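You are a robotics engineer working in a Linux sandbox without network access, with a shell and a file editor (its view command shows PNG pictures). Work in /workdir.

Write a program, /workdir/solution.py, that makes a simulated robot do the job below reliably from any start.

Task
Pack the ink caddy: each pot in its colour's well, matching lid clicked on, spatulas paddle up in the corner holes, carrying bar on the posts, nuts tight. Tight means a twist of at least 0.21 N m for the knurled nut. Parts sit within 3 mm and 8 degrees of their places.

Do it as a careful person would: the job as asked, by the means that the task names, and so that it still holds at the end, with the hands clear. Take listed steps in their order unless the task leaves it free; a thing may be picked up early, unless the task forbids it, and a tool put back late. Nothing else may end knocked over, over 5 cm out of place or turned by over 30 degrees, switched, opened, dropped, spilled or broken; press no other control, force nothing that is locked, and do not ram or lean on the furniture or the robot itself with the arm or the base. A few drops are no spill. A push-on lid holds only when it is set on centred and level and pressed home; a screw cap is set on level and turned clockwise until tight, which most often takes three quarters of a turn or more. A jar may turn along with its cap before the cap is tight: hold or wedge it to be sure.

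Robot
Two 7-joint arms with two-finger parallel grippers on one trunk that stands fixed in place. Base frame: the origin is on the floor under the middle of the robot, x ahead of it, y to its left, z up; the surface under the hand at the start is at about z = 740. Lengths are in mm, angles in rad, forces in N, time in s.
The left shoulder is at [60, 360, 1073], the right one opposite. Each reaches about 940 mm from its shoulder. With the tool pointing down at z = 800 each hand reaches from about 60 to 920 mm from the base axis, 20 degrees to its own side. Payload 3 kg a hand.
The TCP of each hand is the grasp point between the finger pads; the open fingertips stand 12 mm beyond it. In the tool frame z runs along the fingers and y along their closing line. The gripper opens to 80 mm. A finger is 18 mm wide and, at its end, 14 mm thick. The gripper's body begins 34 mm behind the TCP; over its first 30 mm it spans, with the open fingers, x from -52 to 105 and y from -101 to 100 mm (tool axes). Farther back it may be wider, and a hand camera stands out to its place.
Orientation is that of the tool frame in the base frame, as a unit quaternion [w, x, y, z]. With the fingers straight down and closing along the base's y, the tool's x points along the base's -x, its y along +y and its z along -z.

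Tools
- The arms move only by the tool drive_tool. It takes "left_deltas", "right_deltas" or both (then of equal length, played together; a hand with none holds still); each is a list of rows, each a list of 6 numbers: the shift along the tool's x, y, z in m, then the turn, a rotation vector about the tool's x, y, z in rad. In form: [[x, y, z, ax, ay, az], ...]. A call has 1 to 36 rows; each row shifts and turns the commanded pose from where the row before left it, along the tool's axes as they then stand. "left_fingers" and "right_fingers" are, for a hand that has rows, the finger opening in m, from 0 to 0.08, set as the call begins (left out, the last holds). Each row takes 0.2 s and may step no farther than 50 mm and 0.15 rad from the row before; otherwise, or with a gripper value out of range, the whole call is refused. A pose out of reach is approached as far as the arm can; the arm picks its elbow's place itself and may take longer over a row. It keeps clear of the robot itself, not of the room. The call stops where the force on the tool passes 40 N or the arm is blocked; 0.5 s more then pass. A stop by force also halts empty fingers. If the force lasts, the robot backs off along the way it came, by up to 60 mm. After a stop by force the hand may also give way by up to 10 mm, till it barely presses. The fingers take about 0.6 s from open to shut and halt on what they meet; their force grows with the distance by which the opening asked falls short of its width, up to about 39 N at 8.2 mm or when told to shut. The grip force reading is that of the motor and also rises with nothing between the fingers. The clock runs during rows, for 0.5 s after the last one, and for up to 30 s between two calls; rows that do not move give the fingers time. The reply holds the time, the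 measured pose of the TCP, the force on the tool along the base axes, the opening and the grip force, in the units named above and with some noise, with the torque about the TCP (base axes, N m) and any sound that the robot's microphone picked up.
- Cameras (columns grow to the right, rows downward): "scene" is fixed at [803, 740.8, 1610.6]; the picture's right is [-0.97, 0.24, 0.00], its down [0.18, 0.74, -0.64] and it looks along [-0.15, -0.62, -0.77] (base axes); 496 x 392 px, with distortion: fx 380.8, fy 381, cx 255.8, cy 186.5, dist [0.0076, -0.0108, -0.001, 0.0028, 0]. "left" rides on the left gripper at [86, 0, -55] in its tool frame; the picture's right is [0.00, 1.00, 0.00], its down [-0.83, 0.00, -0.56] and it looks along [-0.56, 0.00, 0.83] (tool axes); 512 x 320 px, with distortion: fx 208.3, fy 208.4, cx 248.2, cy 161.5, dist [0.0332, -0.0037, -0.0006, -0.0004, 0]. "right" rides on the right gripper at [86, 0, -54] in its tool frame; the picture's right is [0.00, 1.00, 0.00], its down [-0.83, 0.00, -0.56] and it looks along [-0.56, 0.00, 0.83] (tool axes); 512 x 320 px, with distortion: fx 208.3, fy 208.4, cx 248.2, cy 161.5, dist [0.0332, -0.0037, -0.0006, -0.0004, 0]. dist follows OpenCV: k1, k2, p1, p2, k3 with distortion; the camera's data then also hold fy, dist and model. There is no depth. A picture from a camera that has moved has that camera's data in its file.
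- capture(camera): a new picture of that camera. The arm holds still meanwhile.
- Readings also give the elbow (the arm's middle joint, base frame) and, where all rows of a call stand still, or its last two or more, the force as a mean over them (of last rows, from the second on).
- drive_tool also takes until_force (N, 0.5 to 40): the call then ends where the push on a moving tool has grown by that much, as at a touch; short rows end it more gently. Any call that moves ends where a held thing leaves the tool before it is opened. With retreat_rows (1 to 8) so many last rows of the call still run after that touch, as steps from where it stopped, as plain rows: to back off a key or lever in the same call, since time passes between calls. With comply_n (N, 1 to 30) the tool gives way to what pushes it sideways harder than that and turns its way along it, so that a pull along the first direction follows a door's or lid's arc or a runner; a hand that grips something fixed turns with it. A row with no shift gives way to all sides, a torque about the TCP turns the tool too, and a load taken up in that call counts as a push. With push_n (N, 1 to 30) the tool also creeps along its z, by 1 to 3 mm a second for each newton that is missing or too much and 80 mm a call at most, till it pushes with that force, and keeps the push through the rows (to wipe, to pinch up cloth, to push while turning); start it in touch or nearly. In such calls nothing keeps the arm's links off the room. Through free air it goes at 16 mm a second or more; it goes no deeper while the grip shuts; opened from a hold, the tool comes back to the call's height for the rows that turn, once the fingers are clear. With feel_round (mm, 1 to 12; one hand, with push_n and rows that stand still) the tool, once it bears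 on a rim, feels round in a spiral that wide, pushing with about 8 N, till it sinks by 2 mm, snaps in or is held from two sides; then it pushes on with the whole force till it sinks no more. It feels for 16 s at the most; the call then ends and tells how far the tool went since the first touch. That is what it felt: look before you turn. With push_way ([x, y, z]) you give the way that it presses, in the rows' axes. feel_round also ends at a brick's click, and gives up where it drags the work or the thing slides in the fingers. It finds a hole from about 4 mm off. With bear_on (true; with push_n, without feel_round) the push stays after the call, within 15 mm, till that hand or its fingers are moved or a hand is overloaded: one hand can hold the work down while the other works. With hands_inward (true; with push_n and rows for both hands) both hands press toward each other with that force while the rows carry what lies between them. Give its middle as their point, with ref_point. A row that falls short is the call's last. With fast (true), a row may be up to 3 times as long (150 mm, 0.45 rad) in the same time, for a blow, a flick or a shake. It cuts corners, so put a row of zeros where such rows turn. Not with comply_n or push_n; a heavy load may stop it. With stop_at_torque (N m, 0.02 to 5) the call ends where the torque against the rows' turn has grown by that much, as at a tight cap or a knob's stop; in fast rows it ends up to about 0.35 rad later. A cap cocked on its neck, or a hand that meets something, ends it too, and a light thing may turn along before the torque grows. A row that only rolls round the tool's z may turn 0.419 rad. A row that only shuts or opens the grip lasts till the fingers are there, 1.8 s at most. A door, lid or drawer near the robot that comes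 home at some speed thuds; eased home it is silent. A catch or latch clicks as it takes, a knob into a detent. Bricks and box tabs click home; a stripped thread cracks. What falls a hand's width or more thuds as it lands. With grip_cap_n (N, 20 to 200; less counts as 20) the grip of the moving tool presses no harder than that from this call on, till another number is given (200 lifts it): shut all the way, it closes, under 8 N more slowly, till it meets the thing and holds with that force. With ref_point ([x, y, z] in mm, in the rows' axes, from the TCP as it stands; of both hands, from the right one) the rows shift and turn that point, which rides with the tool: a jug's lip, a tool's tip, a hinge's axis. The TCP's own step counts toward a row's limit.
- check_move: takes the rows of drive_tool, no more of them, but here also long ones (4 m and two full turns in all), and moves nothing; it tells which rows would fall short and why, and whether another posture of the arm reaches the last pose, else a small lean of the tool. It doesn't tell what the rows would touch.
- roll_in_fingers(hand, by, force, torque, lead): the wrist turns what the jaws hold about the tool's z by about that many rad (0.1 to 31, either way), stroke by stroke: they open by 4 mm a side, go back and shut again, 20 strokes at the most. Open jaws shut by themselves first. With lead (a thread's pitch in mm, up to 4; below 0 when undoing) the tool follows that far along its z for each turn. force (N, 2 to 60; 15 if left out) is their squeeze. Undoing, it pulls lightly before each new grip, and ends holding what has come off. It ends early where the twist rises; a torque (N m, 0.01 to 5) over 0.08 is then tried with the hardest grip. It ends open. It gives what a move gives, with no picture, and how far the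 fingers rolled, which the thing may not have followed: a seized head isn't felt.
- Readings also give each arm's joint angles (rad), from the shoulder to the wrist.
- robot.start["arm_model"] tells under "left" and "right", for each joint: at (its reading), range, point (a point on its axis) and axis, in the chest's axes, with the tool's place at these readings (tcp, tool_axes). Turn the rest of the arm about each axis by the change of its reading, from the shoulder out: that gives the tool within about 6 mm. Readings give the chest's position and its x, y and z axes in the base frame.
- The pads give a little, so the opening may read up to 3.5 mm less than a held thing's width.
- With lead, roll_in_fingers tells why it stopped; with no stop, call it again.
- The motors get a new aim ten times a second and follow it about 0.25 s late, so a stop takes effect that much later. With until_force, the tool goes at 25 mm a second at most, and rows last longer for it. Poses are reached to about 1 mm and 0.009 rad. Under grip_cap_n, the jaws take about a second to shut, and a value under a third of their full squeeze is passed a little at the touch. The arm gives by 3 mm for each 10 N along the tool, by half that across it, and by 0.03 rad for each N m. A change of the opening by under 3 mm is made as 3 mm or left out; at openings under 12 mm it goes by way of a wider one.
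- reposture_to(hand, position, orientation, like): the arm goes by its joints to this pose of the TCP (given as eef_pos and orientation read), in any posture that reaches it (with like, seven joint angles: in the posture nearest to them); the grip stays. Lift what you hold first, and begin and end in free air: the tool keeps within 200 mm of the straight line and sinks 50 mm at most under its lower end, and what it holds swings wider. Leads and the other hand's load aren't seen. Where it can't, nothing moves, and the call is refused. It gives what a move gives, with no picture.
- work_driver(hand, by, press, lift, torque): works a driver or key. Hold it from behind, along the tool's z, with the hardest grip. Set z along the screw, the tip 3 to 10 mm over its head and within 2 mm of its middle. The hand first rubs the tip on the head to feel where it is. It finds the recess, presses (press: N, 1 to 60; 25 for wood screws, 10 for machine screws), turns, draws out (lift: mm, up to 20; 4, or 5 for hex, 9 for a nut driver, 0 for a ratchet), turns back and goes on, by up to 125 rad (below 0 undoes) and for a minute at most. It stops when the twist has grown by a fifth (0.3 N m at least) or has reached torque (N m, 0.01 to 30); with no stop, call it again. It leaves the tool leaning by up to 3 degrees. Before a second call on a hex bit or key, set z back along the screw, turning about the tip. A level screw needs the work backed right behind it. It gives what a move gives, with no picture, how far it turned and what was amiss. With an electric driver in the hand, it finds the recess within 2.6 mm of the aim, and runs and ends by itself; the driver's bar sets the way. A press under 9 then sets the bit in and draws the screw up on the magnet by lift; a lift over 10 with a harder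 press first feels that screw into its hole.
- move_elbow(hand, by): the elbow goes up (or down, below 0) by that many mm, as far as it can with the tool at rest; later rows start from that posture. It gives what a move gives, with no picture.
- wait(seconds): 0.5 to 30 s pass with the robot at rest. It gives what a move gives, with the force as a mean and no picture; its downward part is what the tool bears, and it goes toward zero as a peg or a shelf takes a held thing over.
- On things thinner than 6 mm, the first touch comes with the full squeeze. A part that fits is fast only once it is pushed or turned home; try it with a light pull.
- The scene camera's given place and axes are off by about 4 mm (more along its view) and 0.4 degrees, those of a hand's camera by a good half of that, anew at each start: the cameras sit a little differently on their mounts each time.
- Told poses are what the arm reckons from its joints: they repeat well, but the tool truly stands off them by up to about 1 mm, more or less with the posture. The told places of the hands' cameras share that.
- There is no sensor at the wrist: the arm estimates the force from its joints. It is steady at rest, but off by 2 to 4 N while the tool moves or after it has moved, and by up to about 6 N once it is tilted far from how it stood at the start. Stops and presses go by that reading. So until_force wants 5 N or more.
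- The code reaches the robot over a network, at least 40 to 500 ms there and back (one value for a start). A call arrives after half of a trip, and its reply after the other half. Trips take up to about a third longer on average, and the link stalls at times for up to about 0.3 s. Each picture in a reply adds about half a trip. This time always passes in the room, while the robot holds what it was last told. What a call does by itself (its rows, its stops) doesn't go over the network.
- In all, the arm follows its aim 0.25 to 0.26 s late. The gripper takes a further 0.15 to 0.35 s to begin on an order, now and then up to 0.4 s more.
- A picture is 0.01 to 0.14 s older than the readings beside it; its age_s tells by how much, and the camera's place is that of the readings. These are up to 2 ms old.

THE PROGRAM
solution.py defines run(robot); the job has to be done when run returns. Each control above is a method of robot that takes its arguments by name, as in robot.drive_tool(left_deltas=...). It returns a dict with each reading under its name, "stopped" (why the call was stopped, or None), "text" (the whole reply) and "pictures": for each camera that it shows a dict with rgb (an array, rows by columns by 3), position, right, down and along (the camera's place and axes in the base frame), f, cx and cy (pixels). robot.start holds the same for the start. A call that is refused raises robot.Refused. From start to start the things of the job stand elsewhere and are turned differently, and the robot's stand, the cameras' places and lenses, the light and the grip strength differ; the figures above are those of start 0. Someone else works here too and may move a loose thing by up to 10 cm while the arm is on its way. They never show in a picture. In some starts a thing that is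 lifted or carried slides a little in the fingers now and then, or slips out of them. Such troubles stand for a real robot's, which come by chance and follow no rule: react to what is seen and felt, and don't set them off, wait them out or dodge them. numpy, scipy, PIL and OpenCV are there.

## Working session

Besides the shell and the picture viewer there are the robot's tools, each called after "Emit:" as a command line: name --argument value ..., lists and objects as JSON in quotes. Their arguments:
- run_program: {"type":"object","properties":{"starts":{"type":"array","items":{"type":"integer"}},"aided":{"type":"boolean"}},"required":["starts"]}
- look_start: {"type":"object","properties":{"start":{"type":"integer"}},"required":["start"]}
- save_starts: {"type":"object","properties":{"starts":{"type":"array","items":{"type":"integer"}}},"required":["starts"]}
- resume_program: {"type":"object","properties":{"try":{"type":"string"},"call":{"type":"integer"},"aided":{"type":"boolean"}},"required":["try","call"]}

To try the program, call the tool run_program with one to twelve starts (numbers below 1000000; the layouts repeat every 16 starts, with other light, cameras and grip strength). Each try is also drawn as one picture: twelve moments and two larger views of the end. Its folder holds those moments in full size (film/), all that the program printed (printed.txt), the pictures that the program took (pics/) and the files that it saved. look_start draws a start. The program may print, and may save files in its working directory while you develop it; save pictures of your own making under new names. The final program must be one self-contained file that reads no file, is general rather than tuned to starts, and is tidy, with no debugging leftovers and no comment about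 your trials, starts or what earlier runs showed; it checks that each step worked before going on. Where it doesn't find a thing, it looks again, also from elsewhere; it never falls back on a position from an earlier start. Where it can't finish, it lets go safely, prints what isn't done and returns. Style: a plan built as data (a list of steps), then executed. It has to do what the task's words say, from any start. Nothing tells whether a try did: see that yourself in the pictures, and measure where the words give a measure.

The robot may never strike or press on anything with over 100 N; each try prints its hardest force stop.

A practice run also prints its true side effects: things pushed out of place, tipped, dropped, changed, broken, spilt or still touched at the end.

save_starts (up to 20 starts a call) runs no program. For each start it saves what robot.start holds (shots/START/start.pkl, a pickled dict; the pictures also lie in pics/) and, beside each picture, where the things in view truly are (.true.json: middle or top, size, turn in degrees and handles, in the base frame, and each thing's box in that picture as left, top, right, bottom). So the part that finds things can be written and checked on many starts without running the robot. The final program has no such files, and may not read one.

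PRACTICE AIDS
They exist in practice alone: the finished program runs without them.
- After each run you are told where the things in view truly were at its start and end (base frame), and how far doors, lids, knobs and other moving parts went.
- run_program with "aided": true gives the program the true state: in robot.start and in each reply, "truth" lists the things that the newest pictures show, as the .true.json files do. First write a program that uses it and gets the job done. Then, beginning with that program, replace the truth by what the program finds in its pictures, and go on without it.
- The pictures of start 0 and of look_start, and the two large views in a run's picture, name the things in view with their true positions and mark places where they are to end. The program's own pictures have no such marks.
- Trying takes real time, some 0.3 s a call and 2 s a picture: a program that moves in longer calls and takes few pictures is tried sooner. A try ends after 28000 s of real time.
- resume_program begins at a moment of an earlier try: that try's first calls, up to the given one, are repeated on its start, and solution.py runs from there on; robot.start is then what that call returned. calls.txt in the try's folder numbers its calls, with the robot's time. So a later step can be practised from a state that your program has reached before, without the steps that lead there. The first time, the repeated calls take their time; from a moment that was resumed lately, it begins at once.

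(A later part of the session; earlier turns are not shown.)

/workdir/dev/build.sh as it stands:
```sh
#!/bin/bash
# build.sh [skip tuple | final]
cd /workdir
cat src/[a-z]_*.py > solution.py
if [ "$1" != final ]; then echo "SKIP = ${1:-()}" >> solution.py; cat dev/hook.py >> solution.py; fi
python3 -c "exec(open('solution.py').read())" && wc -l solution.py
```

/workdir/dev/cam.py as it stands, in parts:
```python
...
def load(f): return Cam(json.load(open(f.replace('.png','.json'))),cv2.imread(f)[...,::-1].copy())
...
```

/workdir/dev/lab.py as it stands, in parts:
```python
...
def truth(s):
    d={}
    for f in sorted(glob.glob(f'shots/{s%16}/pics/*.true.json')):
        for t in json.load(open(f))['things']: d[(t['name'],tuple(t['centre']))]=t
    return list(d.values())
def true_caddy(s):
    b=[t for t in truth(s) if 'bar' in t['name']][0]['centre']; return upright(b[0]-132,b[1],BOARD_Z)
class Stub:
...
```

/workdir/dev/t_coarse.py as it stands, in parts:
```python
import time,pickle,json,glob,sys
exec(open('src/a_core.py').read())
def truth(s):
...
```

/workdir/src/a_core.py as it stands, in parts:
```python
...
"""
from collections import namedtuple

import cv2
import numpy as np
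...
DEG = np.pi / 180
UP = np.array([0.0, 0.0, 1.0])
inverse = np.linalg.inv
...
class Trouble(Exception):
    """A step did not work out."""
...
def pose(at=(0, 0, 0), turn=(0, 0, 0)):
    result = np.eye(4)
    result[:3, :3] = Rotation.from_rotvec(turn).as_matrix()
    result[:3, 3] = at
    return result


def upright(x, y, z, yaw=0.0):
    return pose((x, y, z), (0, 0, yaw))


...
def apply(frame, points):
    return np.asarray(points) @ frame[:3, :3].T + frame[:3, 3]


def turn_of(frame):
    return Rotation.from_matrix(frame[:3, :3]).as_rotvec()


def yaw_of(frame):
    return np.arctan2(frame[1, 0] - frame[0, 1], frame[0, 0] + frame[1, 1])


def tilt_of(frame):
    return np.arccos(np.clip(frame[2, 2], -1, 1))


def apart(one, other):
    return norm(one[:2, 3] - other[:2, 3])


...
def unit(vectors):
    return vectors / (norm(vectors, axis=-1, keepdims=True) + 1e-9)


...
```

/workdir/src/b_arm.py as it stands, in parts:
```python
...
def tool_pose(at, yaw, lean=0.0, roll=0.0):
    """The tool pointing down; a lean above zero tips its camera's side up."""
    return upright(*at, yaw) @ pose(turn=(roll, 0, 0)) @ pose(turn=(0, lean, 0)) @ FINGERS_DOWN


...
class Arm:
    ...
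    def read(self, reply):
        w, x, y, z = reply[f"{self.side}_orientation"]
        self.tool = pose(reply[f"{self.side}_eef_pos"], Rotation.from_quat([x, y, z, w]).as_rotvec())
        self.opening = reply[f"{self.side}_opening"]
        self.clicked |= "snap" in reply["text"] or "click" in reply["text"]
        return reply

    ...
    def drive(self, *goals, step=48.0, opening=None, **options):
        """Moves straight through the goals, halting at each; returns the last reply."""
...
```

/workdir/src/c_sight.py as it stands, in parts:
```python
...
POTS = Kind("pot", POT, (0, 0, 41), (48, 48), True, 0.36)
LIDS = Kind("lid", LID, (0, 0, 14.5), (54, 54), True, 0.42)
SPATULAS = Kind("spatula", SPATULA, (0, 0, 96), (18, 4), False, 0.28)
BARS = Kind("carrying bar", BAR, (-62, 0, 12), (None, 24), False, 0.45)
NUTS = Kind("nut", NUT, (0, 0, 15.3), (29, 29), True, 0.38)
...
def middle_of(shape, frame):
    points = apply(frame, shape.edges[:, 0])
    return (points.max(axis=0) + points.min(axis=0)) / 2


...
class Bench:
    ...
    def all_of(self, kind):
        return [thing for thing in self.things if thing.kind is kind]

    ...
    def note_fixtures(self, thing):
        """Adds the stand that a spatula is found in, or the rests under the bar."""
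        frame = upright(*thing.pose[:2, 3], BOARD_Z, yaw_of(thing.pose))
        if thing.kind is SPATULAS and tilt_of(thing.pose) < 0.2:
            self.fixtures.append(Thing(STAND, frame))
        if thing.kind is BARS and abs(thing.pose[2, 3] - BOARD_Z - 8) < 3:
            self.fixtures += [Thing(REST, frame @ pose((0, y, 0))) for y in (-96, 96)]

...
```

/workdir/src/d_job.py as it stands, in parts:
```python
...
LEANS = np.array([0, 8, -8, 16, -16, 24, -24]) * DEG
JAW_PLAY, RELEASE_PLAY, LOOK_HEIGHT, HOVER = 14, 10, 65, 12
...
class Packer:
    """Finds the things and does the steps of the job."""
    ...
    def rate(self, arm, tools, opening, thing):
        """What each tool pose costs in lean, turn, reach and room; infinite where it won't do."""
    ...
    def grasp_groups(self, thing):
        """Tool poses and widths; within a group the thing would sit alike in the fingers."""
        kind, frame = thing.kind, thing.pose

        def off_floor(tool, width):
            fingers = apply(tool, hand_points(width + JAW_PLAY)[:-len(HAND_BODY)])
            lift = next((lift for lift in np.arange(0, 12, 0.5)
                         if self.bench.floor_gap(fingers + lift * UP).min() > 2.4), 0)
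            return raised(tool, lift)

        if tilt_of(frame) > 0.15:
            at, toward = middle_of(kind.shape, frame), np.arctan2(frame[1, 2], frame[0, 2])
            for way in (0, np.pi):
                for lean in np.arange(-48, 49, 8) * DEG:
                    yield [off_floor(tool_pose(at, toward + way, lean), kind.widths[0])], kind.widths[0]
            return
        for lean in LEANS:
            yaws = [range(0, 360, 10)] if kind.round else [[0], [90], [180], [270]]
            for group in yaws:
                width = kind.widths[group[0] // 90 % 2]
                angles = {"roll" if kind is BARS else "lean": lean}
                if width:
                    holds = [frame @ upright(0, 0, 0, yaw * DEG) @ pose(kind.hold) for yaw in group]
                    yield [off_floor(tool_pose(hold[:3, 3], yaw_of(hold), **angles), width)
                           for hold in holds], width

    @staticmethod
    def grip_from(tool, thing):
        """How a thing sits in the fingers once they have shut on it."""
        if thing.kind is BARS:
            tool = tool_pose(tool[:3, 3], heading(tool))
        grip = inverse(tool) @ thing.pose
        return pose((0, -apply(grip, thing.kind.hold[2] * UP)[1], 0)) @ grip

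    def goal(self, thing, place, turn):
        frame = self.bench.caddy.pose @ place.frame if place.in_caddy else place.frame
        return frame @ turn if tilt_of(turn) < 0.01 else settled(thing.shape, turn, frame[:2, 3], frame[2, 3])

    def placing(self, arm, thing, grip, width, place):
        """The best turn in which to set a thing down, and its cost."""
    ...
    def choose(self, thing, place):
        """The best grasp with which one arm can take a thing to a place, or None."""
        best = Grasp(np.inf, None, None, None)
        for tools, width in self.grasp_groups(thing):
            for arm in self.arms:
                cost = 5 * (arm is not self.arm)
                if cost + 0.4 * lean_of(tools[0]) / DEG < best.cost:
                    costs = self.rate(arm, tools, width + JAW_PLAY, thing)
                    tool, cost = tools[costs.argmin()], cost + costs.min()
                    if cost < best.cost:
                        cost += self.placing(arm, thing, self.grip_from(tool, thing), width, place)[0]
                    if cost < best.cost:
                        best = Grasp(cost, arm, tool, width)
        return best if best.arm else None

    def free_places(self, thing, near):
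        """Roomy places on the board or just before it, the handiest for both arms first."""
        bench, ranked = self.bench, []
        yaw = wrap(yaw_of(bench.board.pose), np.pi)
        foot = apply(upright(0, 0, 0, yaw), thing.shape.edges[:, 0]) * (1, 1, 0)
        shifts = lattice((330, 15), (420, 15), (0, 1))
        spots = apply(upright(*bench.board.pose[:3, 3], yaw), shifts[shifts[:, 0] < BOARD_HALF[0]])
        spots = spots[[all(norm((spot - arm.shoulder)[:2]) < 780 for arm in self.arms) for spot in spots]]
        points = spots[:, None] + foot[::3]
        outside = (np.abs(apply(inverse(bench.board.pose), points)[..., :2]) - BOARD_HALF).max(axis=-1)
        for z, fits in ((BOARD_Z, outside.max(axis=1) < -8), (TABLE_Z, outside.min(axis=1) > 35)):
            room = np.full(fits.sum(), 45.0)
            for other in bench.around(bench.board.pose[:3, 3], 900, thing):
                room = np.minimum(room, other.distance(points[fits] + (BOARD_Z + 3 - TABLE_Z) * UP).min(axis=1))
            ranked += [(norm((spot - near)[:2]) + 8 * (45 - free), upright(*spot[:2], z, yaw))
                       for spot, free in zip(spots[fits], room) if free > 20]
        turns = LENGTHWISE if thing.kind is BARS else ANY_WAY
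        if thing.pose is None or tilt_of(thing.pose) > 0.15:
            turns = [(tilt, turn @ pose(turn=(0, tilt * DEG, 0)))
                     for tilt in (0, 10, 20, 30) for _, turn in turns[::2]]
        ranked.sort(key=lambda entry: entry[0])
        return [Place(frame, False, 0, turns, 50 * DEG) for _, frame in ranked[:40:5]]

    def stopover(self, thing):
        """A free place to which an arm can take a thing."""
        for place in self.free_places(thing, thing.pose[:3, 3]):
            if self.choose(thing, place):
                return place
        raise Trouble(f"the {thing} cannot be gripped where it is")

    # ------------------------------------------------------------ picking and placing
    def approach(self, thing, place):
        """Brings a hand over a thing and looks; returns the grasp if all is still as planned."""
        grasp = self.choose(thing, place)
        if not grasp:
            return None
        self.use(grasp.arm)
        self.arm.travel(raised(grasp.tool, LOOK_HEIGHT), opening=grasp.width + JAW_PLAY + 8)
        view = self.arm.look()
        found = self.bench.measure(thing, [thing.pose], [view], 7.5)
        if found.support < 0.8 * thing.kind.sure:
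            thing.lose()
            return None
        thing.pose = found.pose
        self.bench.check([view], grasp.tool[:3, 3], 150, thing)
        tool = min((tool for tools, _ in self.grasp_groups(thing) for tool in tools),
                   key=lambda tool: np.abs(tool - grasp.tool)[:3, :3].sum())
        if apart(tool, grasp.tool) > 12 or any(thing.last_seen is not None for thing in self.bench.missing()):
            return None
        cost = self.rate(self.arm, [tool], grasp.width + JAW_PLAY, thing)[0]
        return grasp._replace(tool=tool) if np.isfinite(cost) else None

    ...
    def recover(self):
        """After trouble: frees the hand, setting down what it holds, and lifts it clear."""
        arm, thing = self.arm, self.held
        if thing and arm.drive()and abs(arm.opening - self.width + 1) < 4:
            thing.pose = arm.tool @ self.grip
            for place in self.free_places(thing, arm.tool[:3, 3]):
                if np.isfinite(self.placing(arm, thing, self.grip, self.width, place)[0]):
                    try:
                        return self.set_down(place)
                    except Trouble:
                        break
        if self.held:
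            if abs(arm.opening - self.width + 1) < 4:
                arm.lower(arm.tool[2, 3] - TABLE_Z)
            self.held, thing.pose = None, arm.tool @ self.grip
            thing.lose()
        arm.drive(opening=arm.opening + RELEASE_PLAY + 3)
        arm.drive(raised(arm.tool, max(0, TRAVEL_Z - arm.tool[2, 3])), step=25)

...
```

```bash
cd /workdir && head -c 2500 runs/007_start6/printed.txt; echo ......; tail -n 45 runs/007_start6/solution.py | cut -c1-220; echo; head -c 6000 runs/006_start6/printed.txt | cut -c1-200
```

```text
 left t 391.5 at [649.6 147.4 869.1] err [0. 0. 0.] [0. 0. 0.] F [-1.9, 2.0, 2.5] open 27.3 40.0 
[0.13, 0.17, -0.11]
twist -0.02 [-0.23, -0.18, -0.09] -2.597 27.3 [] 6.8
twist -0.04 [-0.24, 0.13, -0.14] -2.576 27.3 [] 11.0
twist -0.06 [-0.14, -0.04, -0.14] -2.559 27.3 [] 15.2
twist -0.08 [0.18, 0.23, -0.11] -2.539 27.3 [] 19.3
twist -0.1 [-0.16, 0.2, -0.09] -2.522 27.3 [] 23.4
twist -0.12 [0.23, 0.16, -0.31] -2.503 27.3 [] 27.4
twist 0.02 [0.11, -0.05, 0.08] -2.513 27.3 [] 31.7
twist 0.04 [0.28, 0.09, -0.01] -2.527 27.3 [] 36.5
twist 0.06 [0.03, 0.12, 0.19] -2.548 27.3 [] 40.4
twist 0.08 [0.09, 0.24, 0.13] -2.567 27.3 [] 44.6
twist 0.1 [0.29, 0.05, 0.16] -2.583 27.3 [] 49.0
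twist 0.12 [0.18, 0.0, 0.18] -2.601 27.3 [] 53.9
twist 0.14 [-0.34, 0.21, 0.1] -2.62 27.3 [] 58.4
twist 0.16 [-0.34, 0.15, 0.0] -2.637 27.3 [] 62.4
twist 0.18 [0.1, 0.14, 0.27] -2.653 27.3 [] 66.4
twist 0.2 [0.3, 0.0, 0.24] -2.672 27.3 [] 70.6
twist 0.22 [-0.15, 0.05, 0.16] -2.69 27.3 [] 74.6
twist 0.24 [0.04, -0.01, 0.14] -2.709 27.3 [] 78.7
twist 0.26 [-0.15, 0.0, 0.28] -2.723 27.3 [] 83.0
twist 0.28 [0.38, -0.09, 0.57] -2.745 27.3 [] 87.4
twist 0.3 [-0.12, 0.11, 0.32] -2.759 27.3 [] 91.6
twist 0.32 [-0.09, 0.06, 0.4] -2.779 27.3 [] 95.9
 left t 423.9 at [649.7 147.5 869.1] err [0.1 0.1 0. ] [ 0.002  0.001 -0.202] F [-1.5, 0.6, 0.5] open 44.3 0.0 
[-0.06, -0.14, -0.16]
roll left t 449.5 at [650.4 147.8 869.4] err [0. 0. 0.] [0. 0. 0.] F [0.2, -0.3, 1.3] open 42.4 0.1 ['fingers rolled: 3.002', 'strokes: 3']
144.1
roll left t 475.4 at [649.7 147.7 869.9] err [0. 0. 0.] [0. 0. 0.] F [0.4, -1.7, 0.3] open 44.1 0.0 ['fingers rolled: 3.002', 'strokes: 3']
187.3
188.3
 left t 477.0 at [649.2 148.4 949.6] err [-0.5  0.7 -0.3] [0. 0. 0.] F [-0.8, -1.0, -0.2] open 44.1 0.1 
189.2
194.9
......
class Rig:
    def __init__(s,robot):
        s.robot=robot; s.last=dict(robot.start); s.log=[]; s.cmd={h:s.pose(h) for h in ('left','right')}
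    def pose(s,h): return np.array(s.last[h+'_eef_pos'],float), quat_R(s.last[h+'_orientation'])
    def sync(s,h): s.cmd[h]=s.pose(h)
    def rows(s,p0,R0,p,R,step=40,turn=0.13):
        rv=Rot.from_matrix(R0.T@R).as_rotvec(); n=max(1,int(np.ceil(max(np.linalg.norm(p-p0)/step,np.linalg.norm(rv)/turn))))
        out=[]; Rc=R0
        for i in range(n):
            out.append(list(Rc.T@(p-p0)/n/1000)+list(rv/n)); Rc=Rc@Rot.from_rotvec(rv/n).as_matrix()
        return out
    def extra(s):
        return [l for l in s.last['text'].split('\n') if not l.startswith(('left_','right_','t:','chest','left joints','right joints','truth'))]
    def show(s,h,tag=''):
        p,R=s.cmd[h]; p1,R1=s.pose(h)
        print(tag,h,'t',s.last['t'],'at',np.round(p1,1),'err',np.round(p1-p,1),np.round(Rot.from_matrix(R1@R.T).as_rotvec(),3),'F',s.last[h+'_contact_force'],'open',s.last[h+'_opening'],s.last[h+'_gripper_force'],[x.repl
    def move(s,h,p,R=None,fingers=None,step=40,turn=0.13,hold=0,tag='',**kw):
        p0,R0=s.cmd[h]; p=np.array(p,float); R=R0 if R is None else R
        rows=s.rows(p0,R0,p,R,step,turn)+[[0]*6]*hold
        while rows:
            a={h+'_deltas':[[float(x) for x in r] for r in rows[:36]]}; rows=rows[36:]
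            if fingers is not None: a[h+'_fingers']=fingers/1000
            s.last=s.robot.drive_tool(**a,**kw)
            if s.last['stopped']: break
        s.cmd[h]=(p,R); s.show(h,tag)
        if s.last['stopped'] or np.linalg.norm(s.pose(h)[0]-p)>5: s.sync(h)
        return s.last
    def by(s,h,d,**kw): return s.move(h,s.cmd[h][0]+np.array(d,float),**kw)
    def snap(s,c,tag=''):
        r=s.robot.capture(camera=c); s.log.append({**s.last,**r,'cam':c,'tag':tag}); return r
    def save(s): pickle.dump(s.log,open('log.pkl','wb'))
def run(robot):
    g=Rig(robot); cx,cy=651.2,10.5; h='left'; t0=time.time()
    def twist(sign,n,step=0.04,**k):
        for i in range(n):
            g.last=robot.drive_tool(left_deltas=[[0,0,0,0,0,sign*step],[0]*6,[0]*6],**k); print('twist',sign*step*(i+1),g.last['left_moment'],round(g.last['left_joint angles'][6],3),g.last['left_opening'],g.extra(),round
    g.by(h,[0,0,0],fingers=0,hold=2); print(g.last['left_moment'])
    twist(-1,6,0.02); twist(1,16,0.02)
    g.by(h,[0,0,0],fingers=44,hold=2); print(g.last['left_moment']); g.sync(h)
    for tq in (0.5,0.8):
        g.last=robot.roll_in_fingers(hand=h,by=3,force=30,torque=tq,lead=1.25); g.sync(h); g.show(h,'roll'); print(round(time.time()-t0,1))
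    g.snap(h); print(round(time.time()-t0,1))
    g.by(h,[0,0,80]); print(round(time.time()-t0,1))
    g.last=robot.wait(seconds=10); print(round(time.time()-t0,1))
    g.save()

 left t 139.7 at [615.   10.4 920.2] err [-0.2 -0.1  0.2] [-0.006  0.002 -0.   ] F [0.1, 0.1, 0.1] open 0.0 27.2 
 left t 141.2 at [614.9  10.4 832. ] err [-0.3 -0.1  0. ] [-0.006  0.     0.001] F [-0.3, 0.2, 0.8] open 0.0 27.3 
press left t 142.9 at [615.   10.5 829.8] err [-0.2  0.   0.3] [-0.006  0.     0.001] F [-0.6, -0.2, 0.8] open 0.0 27.7 
press left t 144.5 at [615.   10.3 827.7] err [-0.2 -0.2  0.7] [-0.006  0.     0.001] F [-1.0, 0.4, 0.7] open 0.0 27.2 
press left t 146.1 at [615.1  10.2 825.9] err [-0.1 -0.3  1.4] [-0.004 -0.     0.001] F [-0.3, -0.3, 3.4] open 0.0 27.5 
press left t 147.7 at [615.3  10.1 825.8] err [ 0.1 -0.4  3.8] [-0.004 -0.     0.001] F [-1.7, 0.6, 7.6] open 0.0 27.1 
press left t 149.3 at [615.4   9.9 825.7] err [ 0.2 -0.6  6.2] [-0.004 -0.     0.001] F [-2.7, 1.5, 11.7] open 0.0 27.1 
press left t 150.8 at [615.4   9.7 825.6] err [ 0.2 -0.8  8.6] [-0.005 -0.002  0.001] F [-3.8, 3.4, 17.1] open 0.0 27.1 
press left t 152.4 at [615.6   9.4 825.3] err [ 0.4 -1.1 10.8] [-0.004 -0.     0.001] F [-7.0, 3.9, 21.7] open 0.0 28.0 
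press left t 154.0 at [614.9   9.5 824.5] err [-0.3 -1.  12.5] [-0.004 -0.     0.001] F [-7.5, 3.6, 23.2] open 0.0 26.6 ['heard: snap']
press left t 155.6 at [615.    9.2 824.5] err [-0.2 -1.3 15. ] [-0.007 -0.001  0.001] F [-8.6, 4.5, 28.4] open 0.0 27.1 
 left t 156.9 at [614.6   9.9 910.3] err [-0.6 -0.6  0.8] [-0.006  0.     0.001] F [1.3, -0.3, -0.3] open 0.0 27.7 
 left t 159.6 at [700.1  85.1 930.7] err [0.1 0.1 0.7] [-0.001  0.004  0.001] F [-1.3, -0.1, 1.4] open 44.3 0.1 
 left t 160.9 at [781.3  85.7 900.5] err [-0.4 -0.2  0.5] [-0.003  0.006  0.004] F [-1.0, -0.5, 0.7] open 44.3 0.1 
 left t 162.3 at [773.3  90.1 799.2] err [-0.8 -1.   0.4] [-0.003  0.003  0.004] F [0.9, -1.4, 0.2] open 44.3 0.0 
 left t 164.8 at [779.8  86.6 778.8] err [-1.9  0.7  8.5] [0.    0.006 0.002] F [1.4, -1.5, 1.4] open 44.1 0.1 ['stopped in row 4 (left hand): the force on the tool changed by as much as was asked']
grip left t 167.2 at [779.   86.8 779.4] err [-0.8  0.2  0.6] [-0.008 -0.001  0.003] F [0.7, -1.4, 3.3] open 23.3 40.1 
 left t 168.8 at [778.3  87.5 818.5] err [-1.5  0.9 -0.3] [-0.006  0.     0.003] F [0.9, -0.6, 0.2] open 23.3 39.9 
 left t 171.1 at [750.4  87.2 919.1] err [-1.3  1.3 -0.9] [-0.006  0.     0.003] F [-1.7, -0.2, -0.4] open 23.3 40.0 
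 left t 173.9 at [370.   87.5 917.2] err [-1.7  1.6 -2.8] [-0.002 -0.006 -0.004] F [0.4, 0.2, 0.9] open 23.3 39.7 
 left t 176.0 at [371.4  86.  786.8] err [-0.3  0.1 -3.2] [-0.004 -0.004 -0.002] F [0.0, 1.8, 1.0] open 23.3 40.3 
down left t 179.4 at [371.   86.8 759.9] err [-0.7  0.9 19.9] [-0.006 -0.003 -0.001] F [0.3, -2.3, 2.5] open 23.3 40.0 ['stopped in row 11 (left hand): the force on the tool changed by as much as was 
open left t 180.8 at [374.1  86.7 762.7] err [ 3.1 -0.1  2.8] [ 0.003 -0.003  0.002] F [7.4, -1.8, 8.6] open 43.3 0.1 
 left t 182.4 at [360.5  93.1 797.5] err [-0.3 -0.6 -0.5] [0. 0. 0.] F [-0.9, 1.2, 1.6] open 44.3 0.1 
 left t 184.9 at [360.9  93.5 897.3] err [ 0.1 -0.2 -0.7] [ 0.002 -0.001 -0.001] F [-1.0, -0.9, 0.6] open 44.3 0.1 
{'name': 'carrying bar', 'centre': [374.0, 10.0, 745.0], 'size': [304.0, 24.0, 11.0], 'yaw': -91.0, 'tilt': 0, 'foot_top_z': [740.0, 751.0]}
 left t 186.8 at [375.   74.6 803.6] err [-0.1 -0.4 -0.4] [-0.003  0.    -0.002] F [0.2, 0.4, 1.7] open 44.3 0.1 
 left t 189.9 at [375.1  74.4 754.3] err [-0.  -0.6  0.3] [0. 0. 0.] F [1.2, -1.0, 3.5] open 44.3 0.0 
grip left t 191.5 at [375.   74.6 754.3] err [-0.1 -0.4  0.3] [0. 0. 0.] F [1.2, -0.7, 3.7] open 23.1 39.7 
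 left t 193.7 at [375.   74.6 919.8] err [-0.1 -0.4 -0.2] [0.001 0.001 0.   ] F [1.1, -0.9, 0.5] open 23.1 39.9 
 left t 196.4 at [650.6  74.8 920.3] err [-0.6 -0.7  0.3] [ 0.004 -0.001 -0.003] F [0.2, -0.5, -0.3] open 23.1 40.2 
 left t 197.5 at [650.7  74.7 886.6] err [-0.5 -0.8  0.6] [ 0.001 -0.001 -0.003] F [-1.1, 0.9, -0.5] open 23.1 40.3 
bar down left t 200.1 at [651.1  75.2 880.3] err [-0.1 -0.3  0.3] [ 0.004 -0.001 -0.003] F [0.4, -0.3, 0.9] open 23.1 40.1 
bar down left t 201.9 at [651.   75.1 874.2] err [-0.2 -0.4  0.2] [ 0.001 -0.001 -0.003] F [1.2, 0.0, 2.0] open 23.1 40.6 
bar down left t 203.7 at [651.   75.1 868.4] err [-0.2 -0.4  0.4] [ 0.001 -0.001 -0.003] F [0.0, -0.4, 1.6] open 23.1 39.8 
bar down left t 205.4 at [651.4  75.6 862.4] err [0.2 0.1 0.4] [ 0.001 -0.001 -0.003] F [-0.5, -0.2, -0.5] open 23.1 40.2 
bar down left t 207.2 at [651.2  75.5 858. ] err [0. 0. 2.] [ 0.    -0.003 -0.001] F [0.0, 0.2, 4.3] open 23.1 39.7 
open left t 209.0 at [651.5  75.4 856.2] err [ 0.3 -0.1  0.2] [ 0.    -0.003 -0.001] F [1.1, -0.8, 2.2] open 44.1 0.1 
 left t 210.1 at [651.   75.5 916.7] err [-0.2  0.   0.7] [ 0.    -0.003 -0.001] F [1.1, -0.1, 2.0] open 44.1 0.0 
{'name': 'carrying bar', 'centre': [651.0, 11.0, 849.0], 'size': [304.0, 24.0, 11.0], 'yaw': -90.0, 'tilt': 0, 'foot_top_z': [844.0, 855.0]}
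 left t 213.9 at [446.1  55.  929.9] err [-0.3  0.  -0.1] [ 0.    -0.006  0.004] F [1.3, 0.2, 0.5] open 50.2 0.0 
 left t 215.5 at [445.7  54.4 799.7] err [-0.7 -0.6  0.7] [ 0.006  0.    -0.004] F [-0.4, 1.6, 0.7] open 50.2 0.0 
 left t 218.5 at [446.2  54.6 754.2] err [-0.2 -0.4  0.2] [ 0.006  0.    -0.002] F [0.8, 0.2, 0.9] open 50.2 0.0 
grip left t 220.4 at [446.3  54.6 754.4] err [-0.1 -0.4  0.4] [ 0.006 -0.002 -0.002] F [0.9, 0.3, 1.0] open 27.3 39.8 
 left t 222.5 at [446.6  54.7 919.9] err [ 0.2 -0.3 -0.1] [0.006 0.    0.   ] F [-1.1, -0.8, -0.8] open 27.3 39.7 
 left t 224.9 at [651.4 145.8 919.9] err [ 0.2 -0.7 -0.1] [0.004 0.    0.   ] F [-1.3, 1.2, -0.2] open 27.3 40.4 
 left t 226.0 at [651.1 145.8 888.2] err [-0.1 -0.7  0.2] [ 0.006 -0.002 -0.002] F [0.7, 1.0, 0.7] open 27.3 39.6 
nut down left t 229.0 at [650.9 146.2 877. ] err [-0.3 -0.3  4. ] [ 0.004 -0.002 -0.002] F [0.1, 2.4, -0.6] open 27.3 40.5 ['stopped in row 9 (left hand): the force on the tool changed by as much as w
roll left t 271.5 at [650.7 146.7 873.8] err [0. 0. 0.] [0. 0. 0
```

```bash
cd /workdir && python3 - <<'E'
p='src/d_job.py'; s=open(p).read()
a=s.index('        if tilt_of(frame) > 0.15:\n            at, toward'); b=s.index('    def goal(self')
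s=s[:a]+'''        if tilt_of(frame) > 0.15:
            at, toward = middle_of(kind.shape, frame), np.arctan2(frame[1, 2], frame[0, 2])
            for way, lean in product((0, np.pi), np.arange(-48, 49, 8) * DEG):
                yield 0, [off_floor(tool_pose(at, toward + way, lean), kind.widths[0])], kind.widths[0]
        elif kind is BARS:
            for shift, lean, roll, way in product((0, 50), LEANS[:3:2], LEANS[:5], (0, np.pi)):
                hold = frame @ upright(0, 0, 0, way) @ pose(kind.hold) @ pose((-shift, 0, 0))
                tool = tool_pose(hold[:3, 3], yaw_of(hold), lean, roll)
                yield shift / 3, [off_floor(tool, kind.widths[1])], kind.widths[1]
        else:
            for lean, yaws in product(LEANS, [range(0, 360, 10)] if kind.round else [[0], [90], [180], [270]]):
                width = kind.widths[yaws[0] // 90 % 2]
                holds = [frame @ upright(0, 0, 0, yaw * DEG) @ pose(kind.hold) for yaw in yaws]
                yield 0, [off_floor(tool_pose(hold[:3, 3], yaw_of(hold), lean), width) for hold in holds], width

    @staticmethod
    def grip_from(tool, thing):
        """How a thing sits in the fingers once they have shut on it, squared and centred it."""
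        level = np.cross(tool[:3, 1], unit(tool[:3, 1] * (1, 1, 0)))
        grip = inverse(pose(tool[:3, 3], level) @ pose(turn=turn_of(tool))) @ thing.pose
        return pose((0, -apply(grip, thing.kind.hold[2] * UP)[1], 0)) @ grip

'''+s[b:]
s=s.replace('''        for tools, width in self.grasp_groups(thing):
            for arm in self.arms:
                cost = 5 * (arm is not self.arm)''','''        for extra, tools, width in self.grasp_groups(thing):
            for arm in self.arms:
                cost = extra + 5 * (arm is not self.arm)''')
s=s.replace('''        tool = min((tool for tools, _ in self.grasp_groups(thing) for tool in tools),
                   key=lambda tool: np.abs(tool - grasp.tool)[:3, :3].sum())''','''        tool = min((tool for _, tools, _ in self.grasp_groups(thing) for tool in tools),
                   key=lambda tool: np.abs(tool - grasp.tool)[:3, :3].sum() + apart(tool, grasp.tool) / 1000)''')
s=s.replace('"""Tool poses and widths; within a group the thing would sit alike in the fingers."""','"""Costs, tool poses and widths; within a group the thing would sit alike in the fingers."""')
s=s.replace("arm.drive()and","arm.drive() and")
open(p,'w').write(s)
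p='src/a_core.py'; s=open(p).read()
s=s.replace("from collections import namedtuple\n","from collections import namedtuple\nfrom itertools import product\n")
open(p,'w').write(s)
p='src/c_sight.py'; s=open(p).read()
s=s.replace('(None, 24), False','(24, 24), False')
open(p,'w').write(s)
E
(python3 dev/t_plan.py 2 0 4 9 13 1 3 5 > /tmp/p1.txt 2>&1 & python3 dev/t_plan.py 6 7 8 10 11 12 14 15 > /tmp/p2.txt 2>&1; wait); cat /tmp/p1.txt /tmp/p2.txt | cut -c1-520
```

```text
Traceback (most recent call last):
  File "/workdir/dev/t_plan.py", line 16, in <module>
    place=step.place if step.place and p.choose(t,step.place) else p.stopover(t)
                                                                   ~~~~~~~~~~^^^
  File "src/d_job.py", line 252, in stopover
    raise Trouble(f"the {thing} cannot be gripped where it is")
Trouble: the carrying bar cannot be gripped where it is
Traceback (most recent call last):
  File "/workdir/dev/t_plan.py", line 16, in <module>
    place=step.place if step.place and p.choose(t,step.place) else p.stopover(t)
                                                                   ~~~~~~~~~~^^^
  File "src/d_job.py", line 252, in stopover
    raise Trouble(f"the {thing} cannot be gripped where it is")
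Trouble: the carrying bar cannot be gripped where it is
```

```bash
cd /workdir && cat > dev/t_bar.py <<'E'
exec(open('dev/lab.py').read())
np.set_printoptions(precision=0)
for s in (2,6):
    st=Stub(pickle.load(open(f'shots/{s}/start.pkl','rb'))); p=Packer(st); b=p.bench; c=true_caddy(s); b.caddy.pose=c; b.board.pose=c@pose((-10,0,-12))
    for q in truth(s):
        n=q['name']; k=SPATULAS if 'spat' in n else POTS if 'pot' in n else LIDS if 'lid' in n else BARS
        t=[t for t in b.all_of(k) if t.pose is None and (t.colour or '') in n][0]; t.pose=upright(*q['centre'][:2],760 if k is BARS else 752); b.note_fixtures(t)
    b.all_of(LIDS)[5].pose=c@pose((60,-225,0)); b.all_of(NUTS)[0].pose=c@pose((-215,-40,-12)); b.all_of(NUTS)[1].pose=c@pose((-188,40,-12))
    bar=b.all_of(BARS)[0]; a=p.arms[1]
    pl=p.free_places(bar,bar.pose[:3,3]); print([x.frame[:3,3] for x in pl])
    for e,tools,w in p.grasp_groups(bar):
        c=p.rate(a,tools,w+JAW_PLAY,bar)[0]
        if np.isfinite(c): print(e,tools[0][:3,3],round(c),[p.placing(a,bar,p.grip_from(tools[0],bar),w,x)[0].round() for x in pl])
E
python3 dev/t_bar.py
```

```text
[array([456.,  60., 740.]), array([456.,  15., 740.]), array([456., -15., 740.]), array([471., 210., 740.]), array([441.,  75., 740.]), array([456., 180., 740.]), array([441., 120., 740.]), array([441., 135., 740.])]
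[array([356.,  10., 740.]), array([356., -35., 740.]), array([356., -65., 740.]), array([371., 160., 740.]), array([341.,  -5., 740.]), array([401., 235., 740.]), array([341.,  55., 740.]), array([ 356., -125.,  740.])]
```

```bash
cd /workdir && sed -i 's/product((0, 50), LEANS\[:3:2\], LEANS\[:5\], (0, np.pi))/product((0, 50), (0, -8 * DEG), LEANS[:5], (90, 270))/; s/hold = frame @ upright(0, 0, 0, way) @ pose(kind.hold)/hold = frame @ upright(0, 0, 0, way * DEG) @ pose(kind.hold)/' src/d_job.py && (python3 dev/t_plan.py 2 0 4 9 13 1 3 5 > /tmp/p1.txt 2>&1 & python3 dev/t_plan.py 6 7 8 10 11 12 14 15 > /tmp/p2.txt 2>&1; wait); cat /tmp/p1.txt /tmp/p2.txt | sed 's/ | / /g; s/\[ */[/g; s/\. */ /g' | cut -c1-520
```

```text
Traceback (most recent call last):
  File "/workdir/dev/t_plan py", line 16, in <module>
    place=step place if step place and p choose(t,step place) else p stopover(t)
                                                                   ~~~~~~~~~~^^^
  File "src/d_job py", line 252, in stopover
    raise Trouble(f"the {thing} cannot be gripped where it is")
Trouble: the carrying bar cannot be gripped where it is
6 17 carc l22 via[401 190 740 ]t0 blup l0 pinp l0 yelp l0 blap l0 redp l0 grep l2 redl r9 grel r3 yell r3 blal r4 blul r3 pinl r3 spas r3 spas r1 spas l7 spas l1 carc l3 nutn l56(y180 l48>y-60 l12) via[503 60 756 ]t30 l0 nutn l0
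7 18 carc r11 via[521 25 752 ]t0 blup l5 pinp l0 yelp l1 blap l0 redp l2 grep l0 redl l6 grel l4 yell r8 blal r4 blul r4 pinl r3 spas r2 spas r1 spas l7 spas l1 carc l16(y-90 l16>y-90 l0) nutn l56(y180 l48>y-60 l12) via[503 60 756 ]t30 l0 nutn l0
8 15 carc r29(y91 l11>y90 l8) via[401 240 740 ]t0 blup l5 pinp l0 yelp l0 blap l0 redp l1 grep l0 redl l4 grel l4 yell r8 blal r4 blul r3 pinl r3 spas r3 spas r1 spas l7 spas l1 carc l0 nutn l56(y180 l48>y-60 l12) via[503 110 756 ]t30 l0 nutn l0
10 19 carc l22(y-90 l16>y-90 l0) via[456 160 740 ]t0 blup l4 pinp l0 yelp l0 blap l0 redp l9(y20 l8>y60 l8) grep l0 redl l3 grel l6 yell r7 via[621 -155 752 ]t0 l8 blal l20(y-50 l16>y-40 l16) blul l5 pinl r17(y0 l8>y60 l8) spas r2 spas r20(y0 l16>y180 l16) spas l6 spas l0 carc l3 nutn l57(y180 l48>y-40 l12) via[602 193 756 ]t30 l0 nutn l0
11 15 carc l19(y-90 l8>y-90 l0) via[451 290 740 ]t0 blup l1 pinp l0 yelp l0 blap l0 redp l1 grep l0 redl l3 grel l5 yell r22(y0 l16>y40 l16) blal r4 blul r6 pinl r3 spas r2 spas r1 spas l7 spas l1 carc l0 nutn l56(y180 l48>y-60 l12) via[553 160 756 ]t30 l0 nutn l0
12 16 carc l52 via[401 290 740 ]t0 blup l0 pinp l0 yelp l0 blap l0 redp l0 grep l0 redl l3 grel l4 yell r11 blal r4 blul r3 pinl r3 spas r2 spas r1 spas l7 spas l1 carc l0 nutn l56(y180 l48>y-60 l12) via[503 160 756 ]t30 l0 nutn l0
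14 15 carc l16 via[406 160 740 ]t0 blup l2 pinp l0 yelp l1 blap l0 redp l1 grep l0 redl l3 grel l4 yell r31(y-50 l24>y40 l24) blal r8 blul l8 pinl r8 spas r2 spas r7(y0 l8>y0 l8) spas l6 spas l0 carc l0 nutn l56(y180 l48>y-60 l12) via[553 210 756 ]t30 l0 nutn l0
15 16 carc r14(y90 l16>y90 l0) via[356 60 740 ]t0 blup l5 pinp l0 yelp l1 blap l0 redp l1 grep l0 redl l4 grel l4 yell r12 blal r4 blul r3 pinl r3 spas r3 spas r1 spas l7 spas l1 carc l3 nutn l56(y180 l48>y-60 l12) via[503 110 756 ]t30 l0 nutn l0
```

```bash
cd /workdir && python3 - <<'E'
p='src/d_job.py'; s=open(p).read()
s=s.replace("product((0, 50), (0, -8 * DEG)","product((0, 62), (0, -8 * DEG)")
s=s.replace('''        for place in self.free_places(thing, thing.pose[:3, 3]):
            if self.choose(thing, place):
                return place
        raise Trouble(f"the {thing} cannot be gripped where it is")
''','''        options = [(grasp.cost + 2 * rank, place)
                   for rank, place in enumerate(self.free_places(thing, thing.pose[:3, 3]))
                   for grasp in [self.choose(thing, place)] if grasp]
        if not options:
            raise Trouble(f"the {thing} cannot be gripped where it is")
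        return min(options, key=lambda option: option[0])[1]
''')
open(p,'w').write(s)
E
(python3 dev/t_plan.py 2 0 4 > /tmp/p1.txt 2>&1 & python3 dev/t_plan.py 9 13 1 12 > /tmp/p2.txt 2>&1; wait); cat /tmp/p1.txt /tmp/p2.txt | sed 's/ | / /g; s/\[ */[/g; s/\. */ /g' | cut -c1-520; dev/build.sh "(5,)"
```

```text
2 29 carc l52(y-90 l16>y-90 l0) via[501 240 740 ]t0 blup l18(y50 l16>y-50 l16) pinp l0 yelp l3 blap l0 redp l1 grep l0 redl l20(y-60 l16>y-90 l16) grel r18(y10 l8>y30 l8) yell r20(y0 l16>y40 l16) blal r5 blul r16(y-50 l8>y80 l8) pinl r4 spas r2 spas r10(y90 l8>y90 l8) spas l6 spas l0 carc l0 nutn l56(y180 l48>y-60 l12) via[603 110 756 ]t30 l0 nutn r5
0 39 carc l30(y-91 l18>y-90 l8) via[621 110 752 ]t0 blup l9(y-50 l8>y-60 l8) pinp l0 yelp l1 blap l0 redp l1 grep l11(y-10 l8>y-70 l8) redl l12(y-60 l8>y-30 l8) grel l13(y-60 l8>y-60 l8) yell r19(y0 l16>y30 l16) via[681 -100 752 ]t0 l9 blal r17(y-50 l8>y40 l8) blul l16(y-80 l8>y-60 l8) pinl r12 spas r2 spas r13(y0 l8>y0 l8) spas l6 spas l0 carc l16(y-90 l16>y-90 l0) nutn l56(y180 l48>y-60 l12) via[603 160 756 ]t30 l0 nutn l3
4 35 carc l30(y-91 l18>y-90 l8) via[621 110 752 ]t0 blup l10(y-30 l8>y180 l8) pinp l0 yelp l1 blap l0 redp l1 grep l2 redl l12(y-60 l8>y-30 l8) grel l13(y-60 l8>y-60 l8) yell r19(y0 l16>y10 l16) via[501 -220 740 ]t0 l8 blal r17(y-50 l8>y40 l8) blul l16(y-90 l8>y-60 l8) pinl r12 spas r2 spas r13(y0 l8>y0 l8) spas l6 spas l0 carc l16(y-90 l16>y-90 l0) nutn l56(y180 l48>y-60 l12) via[603 160 756 ]t30 l0 nutn l3
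9 24 carc r16(y90 l16>y90 l0) via[451 190 740 ]t0 blup l14(y50 l8>y-0 l8) pinp l0 yelp l0 blap l0 redp l1 grep l0 redl l4 grel r8 yell r3 blal r4 blul r3 pinl r3 spas r3 spas r1 spas l8 spas l1 carc l3 nutn l56(y180 l48>y-60 l12) via[553 60 756 ]t30 l0 nutn r5
13 29 carc l20(y-90 l16>y-90 l0) via[451 240 740 ]t0 blup l10(y70 l8>y20 l8) pinp l0 yelp l0 blap l0 redp l1 grep l0 redl l7 grel r9 yell r10(y0 l8>y40 l8) blal r4 blul r3 pinl r3 spas r3 spas r1 spas l8 spas l1 carc l4 nutn l56(y180 l48>y-60 l12) via[553 110 756 ]t30 l0 nutn l0
1 27 carc l18(y-90 l8>y-90 l0) via[406 140 740 ]t0 blup l0 pinp l0 yelp l0 blap l0 redp l0 grep l1 redl l3 grel l5 yell r22(y0 l16>y40 l16) blal r4 blul r6 pinl r3 spas r2 spas r1 spas l7 spas l1 carc l0 nutn l56(y180 l48>y-60 l12) via[553 160 756 ]t30 l0 nutn l0
12 28 carc l14 via[356 140 740 ]t0 blup l0 pinp l0 yelp l0 blap l0 redp l0 grep l0 redl l3 grel l4 yell r11 blal r4 blul r3 pinl r3 spas r2 spas r1 spas l7 spas l1 carc l1 nutn l56(y180 l48>y-60 l12) via[503 160 756 ]t30 l0 nutn l0
1429 solution.py
```

```bash
cd /workdir && python3 - <<'E'
p='src/d_job.py'; s=open(p).read()
s=s.replace("room = np.full(fits.sum(), 45.0)","room = np.full(fits.sum(), wanted)")
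s=s.replace("8 * (45 - free)","360 * (1 - free / wanted)")
s=s.replace("""        bench, ranked = self.bench, []
        yaw = wrap""","""        bench, ranked = self.bench, []
        wanted = 100.0 if thing.kind is BARS else 45.0
        yaw = wrap""")
open(p,'w').write(s)
E
python3 dev/t_plan.py 0 | sed 's/ | / /g; s/\[ */[/g; s/\. */ /g' | cut -c1-520; dev/build.sh "(5,)"
```

```text
0 37 carc l30(y-91 l18>y-90 l8) via[411 110 740 ]t0 blup l9(y-50 l8>y-60 l8) pinp l0 yelp l1 blap l0 redp l1 grep l11(y-10 l8>y-70 l8) redl l12(y-60 l8>y-30 l8) grel l13(y-60 l8>y-60 l8) yell r19(y0 l16>y30 l16) via[681 -100 752 ]t0 l9 blal r17(y-50 l8>y40 l8) blul l16(y-80 l8>y-60 l8) pinl r12 spas r2 spas r13(y0 l8>y0 l8) spas l6 spas l0 carc l3 nutn l56(y180 l48>y-60 l12) via[603 160 756 ]t30 l0 nutn l3
1430 solution.py
```

Emit:
run_program --starts '[2,3,6,8]'

```text
start 2: the program ran to its end; ended at 1420 s after 931 calls; force stops 1, the hardest at 60 N; side effects: none; picture: runs/009_start2/film.png
truly, at the start (base frame, mm): red ink pot middle [811.0, 285.0, 777.0], turned -90.0 degrees; yellow ink pot middle [603.0, 226.0, 777.0], turned 162.0 degrees; blue ink pot middle [699.0, 360.0, 777.0], turned -91.0 degrees; green ink pot middle [811.0, 370.0, 777.0], turned -90.0 degrees; black ink pot middle [721.0, 285.0, 777.0], turned -90.0 degrees; pink ink pot middle [594.0, 293.0, 777.0], turned -92.0 degrees; pot spatula middle [666.0, 455.0, 810.0], turned -90.0 degrees; pot spatula middle [741.0, 455.0, 810.0], turned -90.0 degrees; pot spatula middle [666.0, -340.0, 810.0], turned -90.0 degrees; pot spatula middle [741.0, -340.0, 810.0], turned -90.0 degrees; carrying bar middle [883.0, 60.0, 765.0], turned -90.0 degrees; red lid middle [631.0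, -253.0, 758.0], turned -90.0 degrees; yellow lid middle [861.0, -259.0, 758.0], turned 4.0 degrees; blue lid middle [649.0, -171.0, 758.0], turned 100.0 degrees; green lid middle [721.0, -165.0, 758.0], turned -90.0 degrees; black lid middle [721.0, -253.0, 758.0], turned -90.0 degrees
truly, at the end (base frame, mm): red ink pot middle [795.0, 134.0, 783.0], turned -170.0 degrees; yellow ink pot middle [795.0, 60.0, 783.0], turned 152.0 degrees; blue ink pot middle [796.0, -13.0, 783.0], turned 19.0 degrees; green ink pot middle [715.0, 134.0, 783.0], turned -110.0 degrees; black ink pot middle [716.0, 60.0, 783.0], turned -110.0 degrees; pink ink pot middle [715.0, -14.0, 783.0], turned -112.0 degrees; pot spatula middle [657.0, 193.0, 780.0], turned -154.0 degrees; pot spatula middle [629.0, 147.0, 770.0], turned 107.0 degrees; pot spatula middle [689.0, -76.0, 816.0], turned -90.0 degrees; pot spatula middle [650.0, -149.0, 810.0], turned -90.0 degrees; carrying bar middle [878.0, 98.0, 765.0], turned -76.0 degrees; red lid middle [795.0, 134.0, 806.0], turned 10.0 degrees; yellow lid middle [795.0, 60.0, 806.0], turned 145.0 degrees; blue lid middle [796.0, -13.0, 806.0], turned 100.0 degrees; green lid middle [715.0, 134.0, 806.0], turned -100.0 degrees; black lid middle [716.0, 60.0, 806.0], turned -70.0 degrees
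Giving up: the right arm does not reach its pose
Giving up: the spatula is not found
Giving up: the spatula is not found
Not done: spatula, spatula, spatula, carrying bar
real 1438 cpu 92 troubles 28

start 3: the program ran to its end; ended at 1132 s after 811 calls; force stops 0; side effects: none; picture: runs/009_start3/film.png
truly, at the start (base frame, mm): red ink pot middle [711.0, 335.0, 777.0], turned -90.0 degrees; yellow ink pot middle [506.0, 244.0, 777.0], turned -166.0 degrees; blue ink pot middle [543.0, 311.0, 777.0], turned -89.0 degrees; green ink pot middle [730.0, 434.0, 777.0], turned 56.0 degrees; black ink pot middle [621.0, 335.0, 777.0], turned -90.0 degrees; pink ink pot middle [556.0, 405.0, 777.0], turned 14.0 degrees; pot spatula middle [566.0, 505.0, 810.0], turned -90.0 degrees; pot spatula middle [641.0, 505.0, 810.0], turned -90.0 degrees; pot spatula middle [566.0, -290.0, 810.0], turned -90.0 degrees; pot spatula middle [641.0, -290.0, 810.0], turned -90.0 degrees; carrying bar middle [783.0, 110.0, 765.0], turned -90.0 degrees; red lid middle [501.0, -210.0, 758.0], turned -122.0 degrees; yellow lid middle [706.0, -187.0, 758.0], turned 6.0 degrees; blue lid middle [484.0, -110.0, 758.0], turned 175.0 degrees; green lid middle [621.0, -115.0, 758.0], turned -90.0 degrees; black lid middle [604.0, -217.0, 758.0], turned -123.0 degrees
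truly, at the end (base frame, mm): red ink pot middle [695.0, 185.0, 783.0], turned -112.0 degrees; yellow ink pot middle [695.0, 111.0, 783.0], turned 180.0 degrees; blue ink pot middle [695.0, 35.0, 783.0], turned -111.0 degrees; green ink pot middle [615.0, 183.0, 783.0], turned 76.0 degrees; black ink pot middle [615.0, 110.0, 783.0], turned -110.0 degrees; pink ink pot middle [614.0, 38.0, 783.0], turned -34.0 degrees; pot spatula middle [589.0, 246.0, 816.0], turned -90.0 degrees; pot spatula middle [713.0, 247.0, 816.0], turned -91.0 degrees; pot spatula middle [678.0, -91.0, 758.0], turned -83.0 degrees; pot spatula middle [713.0, -26.0, 816.0], turned -90.0 degrees; carrying bar middle [311.0, 110.0, 745.0], turned -90.0 degrees; red lid middle [695.0, 185.0, 806.0], turned -71.0 degrees; yellow lid middle [695.0, 111.0, 806.0], turned 34.0 degrees; blue lid middle [695.0, 35.0, 806.0], turned -173.0 degrees; green lid middle [615.0, 183.0, 806.0], turned -49.0 degrees; black lid middle [615.0, 110.0, 806.0], turned -45.0 degrees
Giving up: the spatula is not found
Not done: spatula, carrying bar
real 1205 cpu 56 troubles 15

start 6: the program ran to its end; ended at 1995 s after 1461 calls; force stops 0; side effects: none; picture: runs/009_start6/film.png
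truly, at the start (base frame, mm): red ink pot middle [698.0, 273.0, 777.0], turned 48.0 degrees; yellow ink pot middle [531.0, 235.0, 777.0], turned -90.0 degrees; blue ink pot middle [510.0, 135.0, 777.0], turned 81.0 degrees; green ink pot middle [614.0, 322.0, 777.0], turned -136.0 degrees; black ink pot middle [621.0, 235.0, 777.0], turned -90.0 degrees; pink ink pot middle [531.0, 320.0, 777.0], turned -90.0 degrees; pot spatula middle [566.0, 405.0, 810.0], turned -90.0 degrees; pot spatula middle [641.0, 405.0, 810.0], turned -90.0 degrees; pot spatula middle [566.0, -390.0, 810.0], turned -90.0 degrees; pot spatula middle [641.0, -390.0, 810.0], turned -90.0 degrees; carrying bar middle [783.0, 10.0, 765.0], turned -90.0 degrees; red lid middle [501.0, -303.0, 758.0], turned -120.0 degrees; yellow lid middle [711.0, -303.0, 758.0], turned -90.0 degrees; blue lid middle [500.0, -197.0, 758.0], turned 101.0 degrees; green lid middle [621.0, -215.0, 758.0], turned -90.0 degrees; black lid middle [595.0, -304.0, 758.0], turned 89.0 degrees
truly, at the end (base frame, mm): red ink pot middle [695.0, 84.0, 783.0], turned -2.0 degrees; yellow ink pot middle [697.0, 9.0, 783.0], turned -100.0 degrees; blue ink pot middle [697.0, -63.0, 783.0], turned 72.0 degrees; green ink pot middle [616.0, 84.0, 783.0], turned 155.0 degrees; black ink pot middle [617.0, 10.0, 783.0], turned -110.0 degrees; pink ink pot middle [617.0, -64.0, 783.0], turned -110.0 degrees; pot spatula middle [592.0, 166.0, 782.0], turned 134.0 degrees; pot spatula middle [631.0, 208.0, 758.0], turned -106.0 degrees; pot spatula middle [579.0, 167.0, 782.0], turned -138.0 degrees; pot spatula middle [714.0, -125.0, 816.0], turned -88.0 degrees; carrying bar middle [312.0, 10.0, 745.0], turned -89.0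 degrees; red lid middle [695.0, 84.0, 806.0], turned -60.0 degrees; yellow lid middle [697.0, 9.0, 806.0], turned 50.0 degrees; blue lid middle [697.0, -63.0, 806.0], turned 139.0 degrees; green lid middle [616.0, 84.0, 806.0], turned -70.0 degrees; black lid middle [617.0, 10.0, 806.0], turned 59.0 degrees
Giving up: the spatula is not found
Giving up: the spatula is not found
Giving up: the spatula is not found
Not done: spatula, spatula, spatula, carrying bar
real 2385 cpu 81 troubles 29

start 8: the program ran to its end; ended at 829 s after 649 calls; force stops 1, the hardest at 40 N; side effects: none; picture: runs/009_start8/film.png
truly, at the start (base frame, mm): red ink pot middle [771.0, 305.0, 777.0], turned 92.0 degrees; yellow ink pot middle [503.0, 210.0, 777.0], turned 6.0 degrees; blue ink pot middle [621.0, 370.0, 777.0], turned -90.0 degrees; green ink pot middle [518.0, 302.0, 777.0], turned -74.0 degrees; black ink pot middle [621.0, 285.0, 777.0], turned -90.0 degrees; pink ink pot middle [554.0, 374.0, 777.0], turned 83.0 degrees; pot spatula middle [566.0, 455.0, 810.0], turned -90.0 degrees; pot spatula middle [641.0, 455.0, 810.0], turned -90.0 degrees; pot spatula middle [566.0, -340.0, 810.0], turned -90.0 degrees; pot spatula middle [641.0, -340.0, 810.0], turned -90.0 degrees; carrying bar middle [783.0, 60.0, 765.0], turned -90.0 degrees; red lid middle [531.0, -253.0, 758.0], turned -90.0 degrees; yellow lid middle [711.0, -253.0, 758.0], turned -90.0 degrees; blue lid middle [531.0, -165.0, 758.0], turned -90.0 degrees; green lid middle [621.0, -165.0, 758.0], turned -90.0 degrees; black lid middle [621.0, -253.0, 758.0], turned -90.0 degrees
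truly, at the end (base frame, mm): red ink pot middle [695.0, 134.0, 783.0], turned 62.0 degrees; yellow ink pot middle [695.0, 60.0, 783.0], turned 19.0 degrees; blue ink pot middle [697.0, -14.0, 783.0], turned -111.0 degrees; green ink pot middle [615.0, 134.0, 783.0], turned -24.0 degrees; black ink pot middle [616.0, 61.0, 783.0], turned -109.0 degrees; pink ink pot middle [617.0, -15.0, 783.0], turned 33.0 degrees; pot spatula middle [589.0, 196.0, 816.0], turned -90.0 degrees; pot spatula middle [713.0, 197.0, 816.0], turned -90.0 degrees; pot spatula middle [589.0, -76.0, 816.0], turned -90.0 degrees; pot spatula middle [714.0, -75.0, 816.0], turned -90.0 degrees; carrying bar middle [651.0, 59.0, 849.0], turned -90.0 degrees; red lid middle [695.0, 134.0, 806.0], turned -58.0 degrees; yellow lid middle [695.0, 60.0, 806.0], turned -61.0 degrees; blue lid middle [697.0, -14.0, 806.0], turned -20.0 degrees; green lid middle [615.0, 134.0, 806.0], turned -100.0 degrees; black lid middle [616.0, 61.0, 806.0], turned -19.0 degrees
The caddy is packed.
real 951 cpu 49 troubles 7
```

```bash
cd /workdir; for s in 8 3 6 2; do echo "=== $s"; grep -n '^!!\|^==' runs/009_start$s/trace.txt | cut -c1-110 | awk '/!!/{if(p!="")print p; p=""; print; next}{p=$0}' | head -45; done
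```

```text
=== 8
=== 3
=== 6
=== 2grep: runs/009_start8/trace.txt: No such file or directory
grep: runs/009_start3/trace.txt: No such file or directory
grep: runs/009_start6/trace.txt: No such file or directory
grep: runs/009_start2/trace.txt: No such file or directory
```

```bash
cd /workdir && sed -n 1,150p runs/009_start8/trace.txt | cut -c1-190 | tail -n +28
```

```text
sed: can't read runs/009_start8/trace.txt: No such file or directory
```

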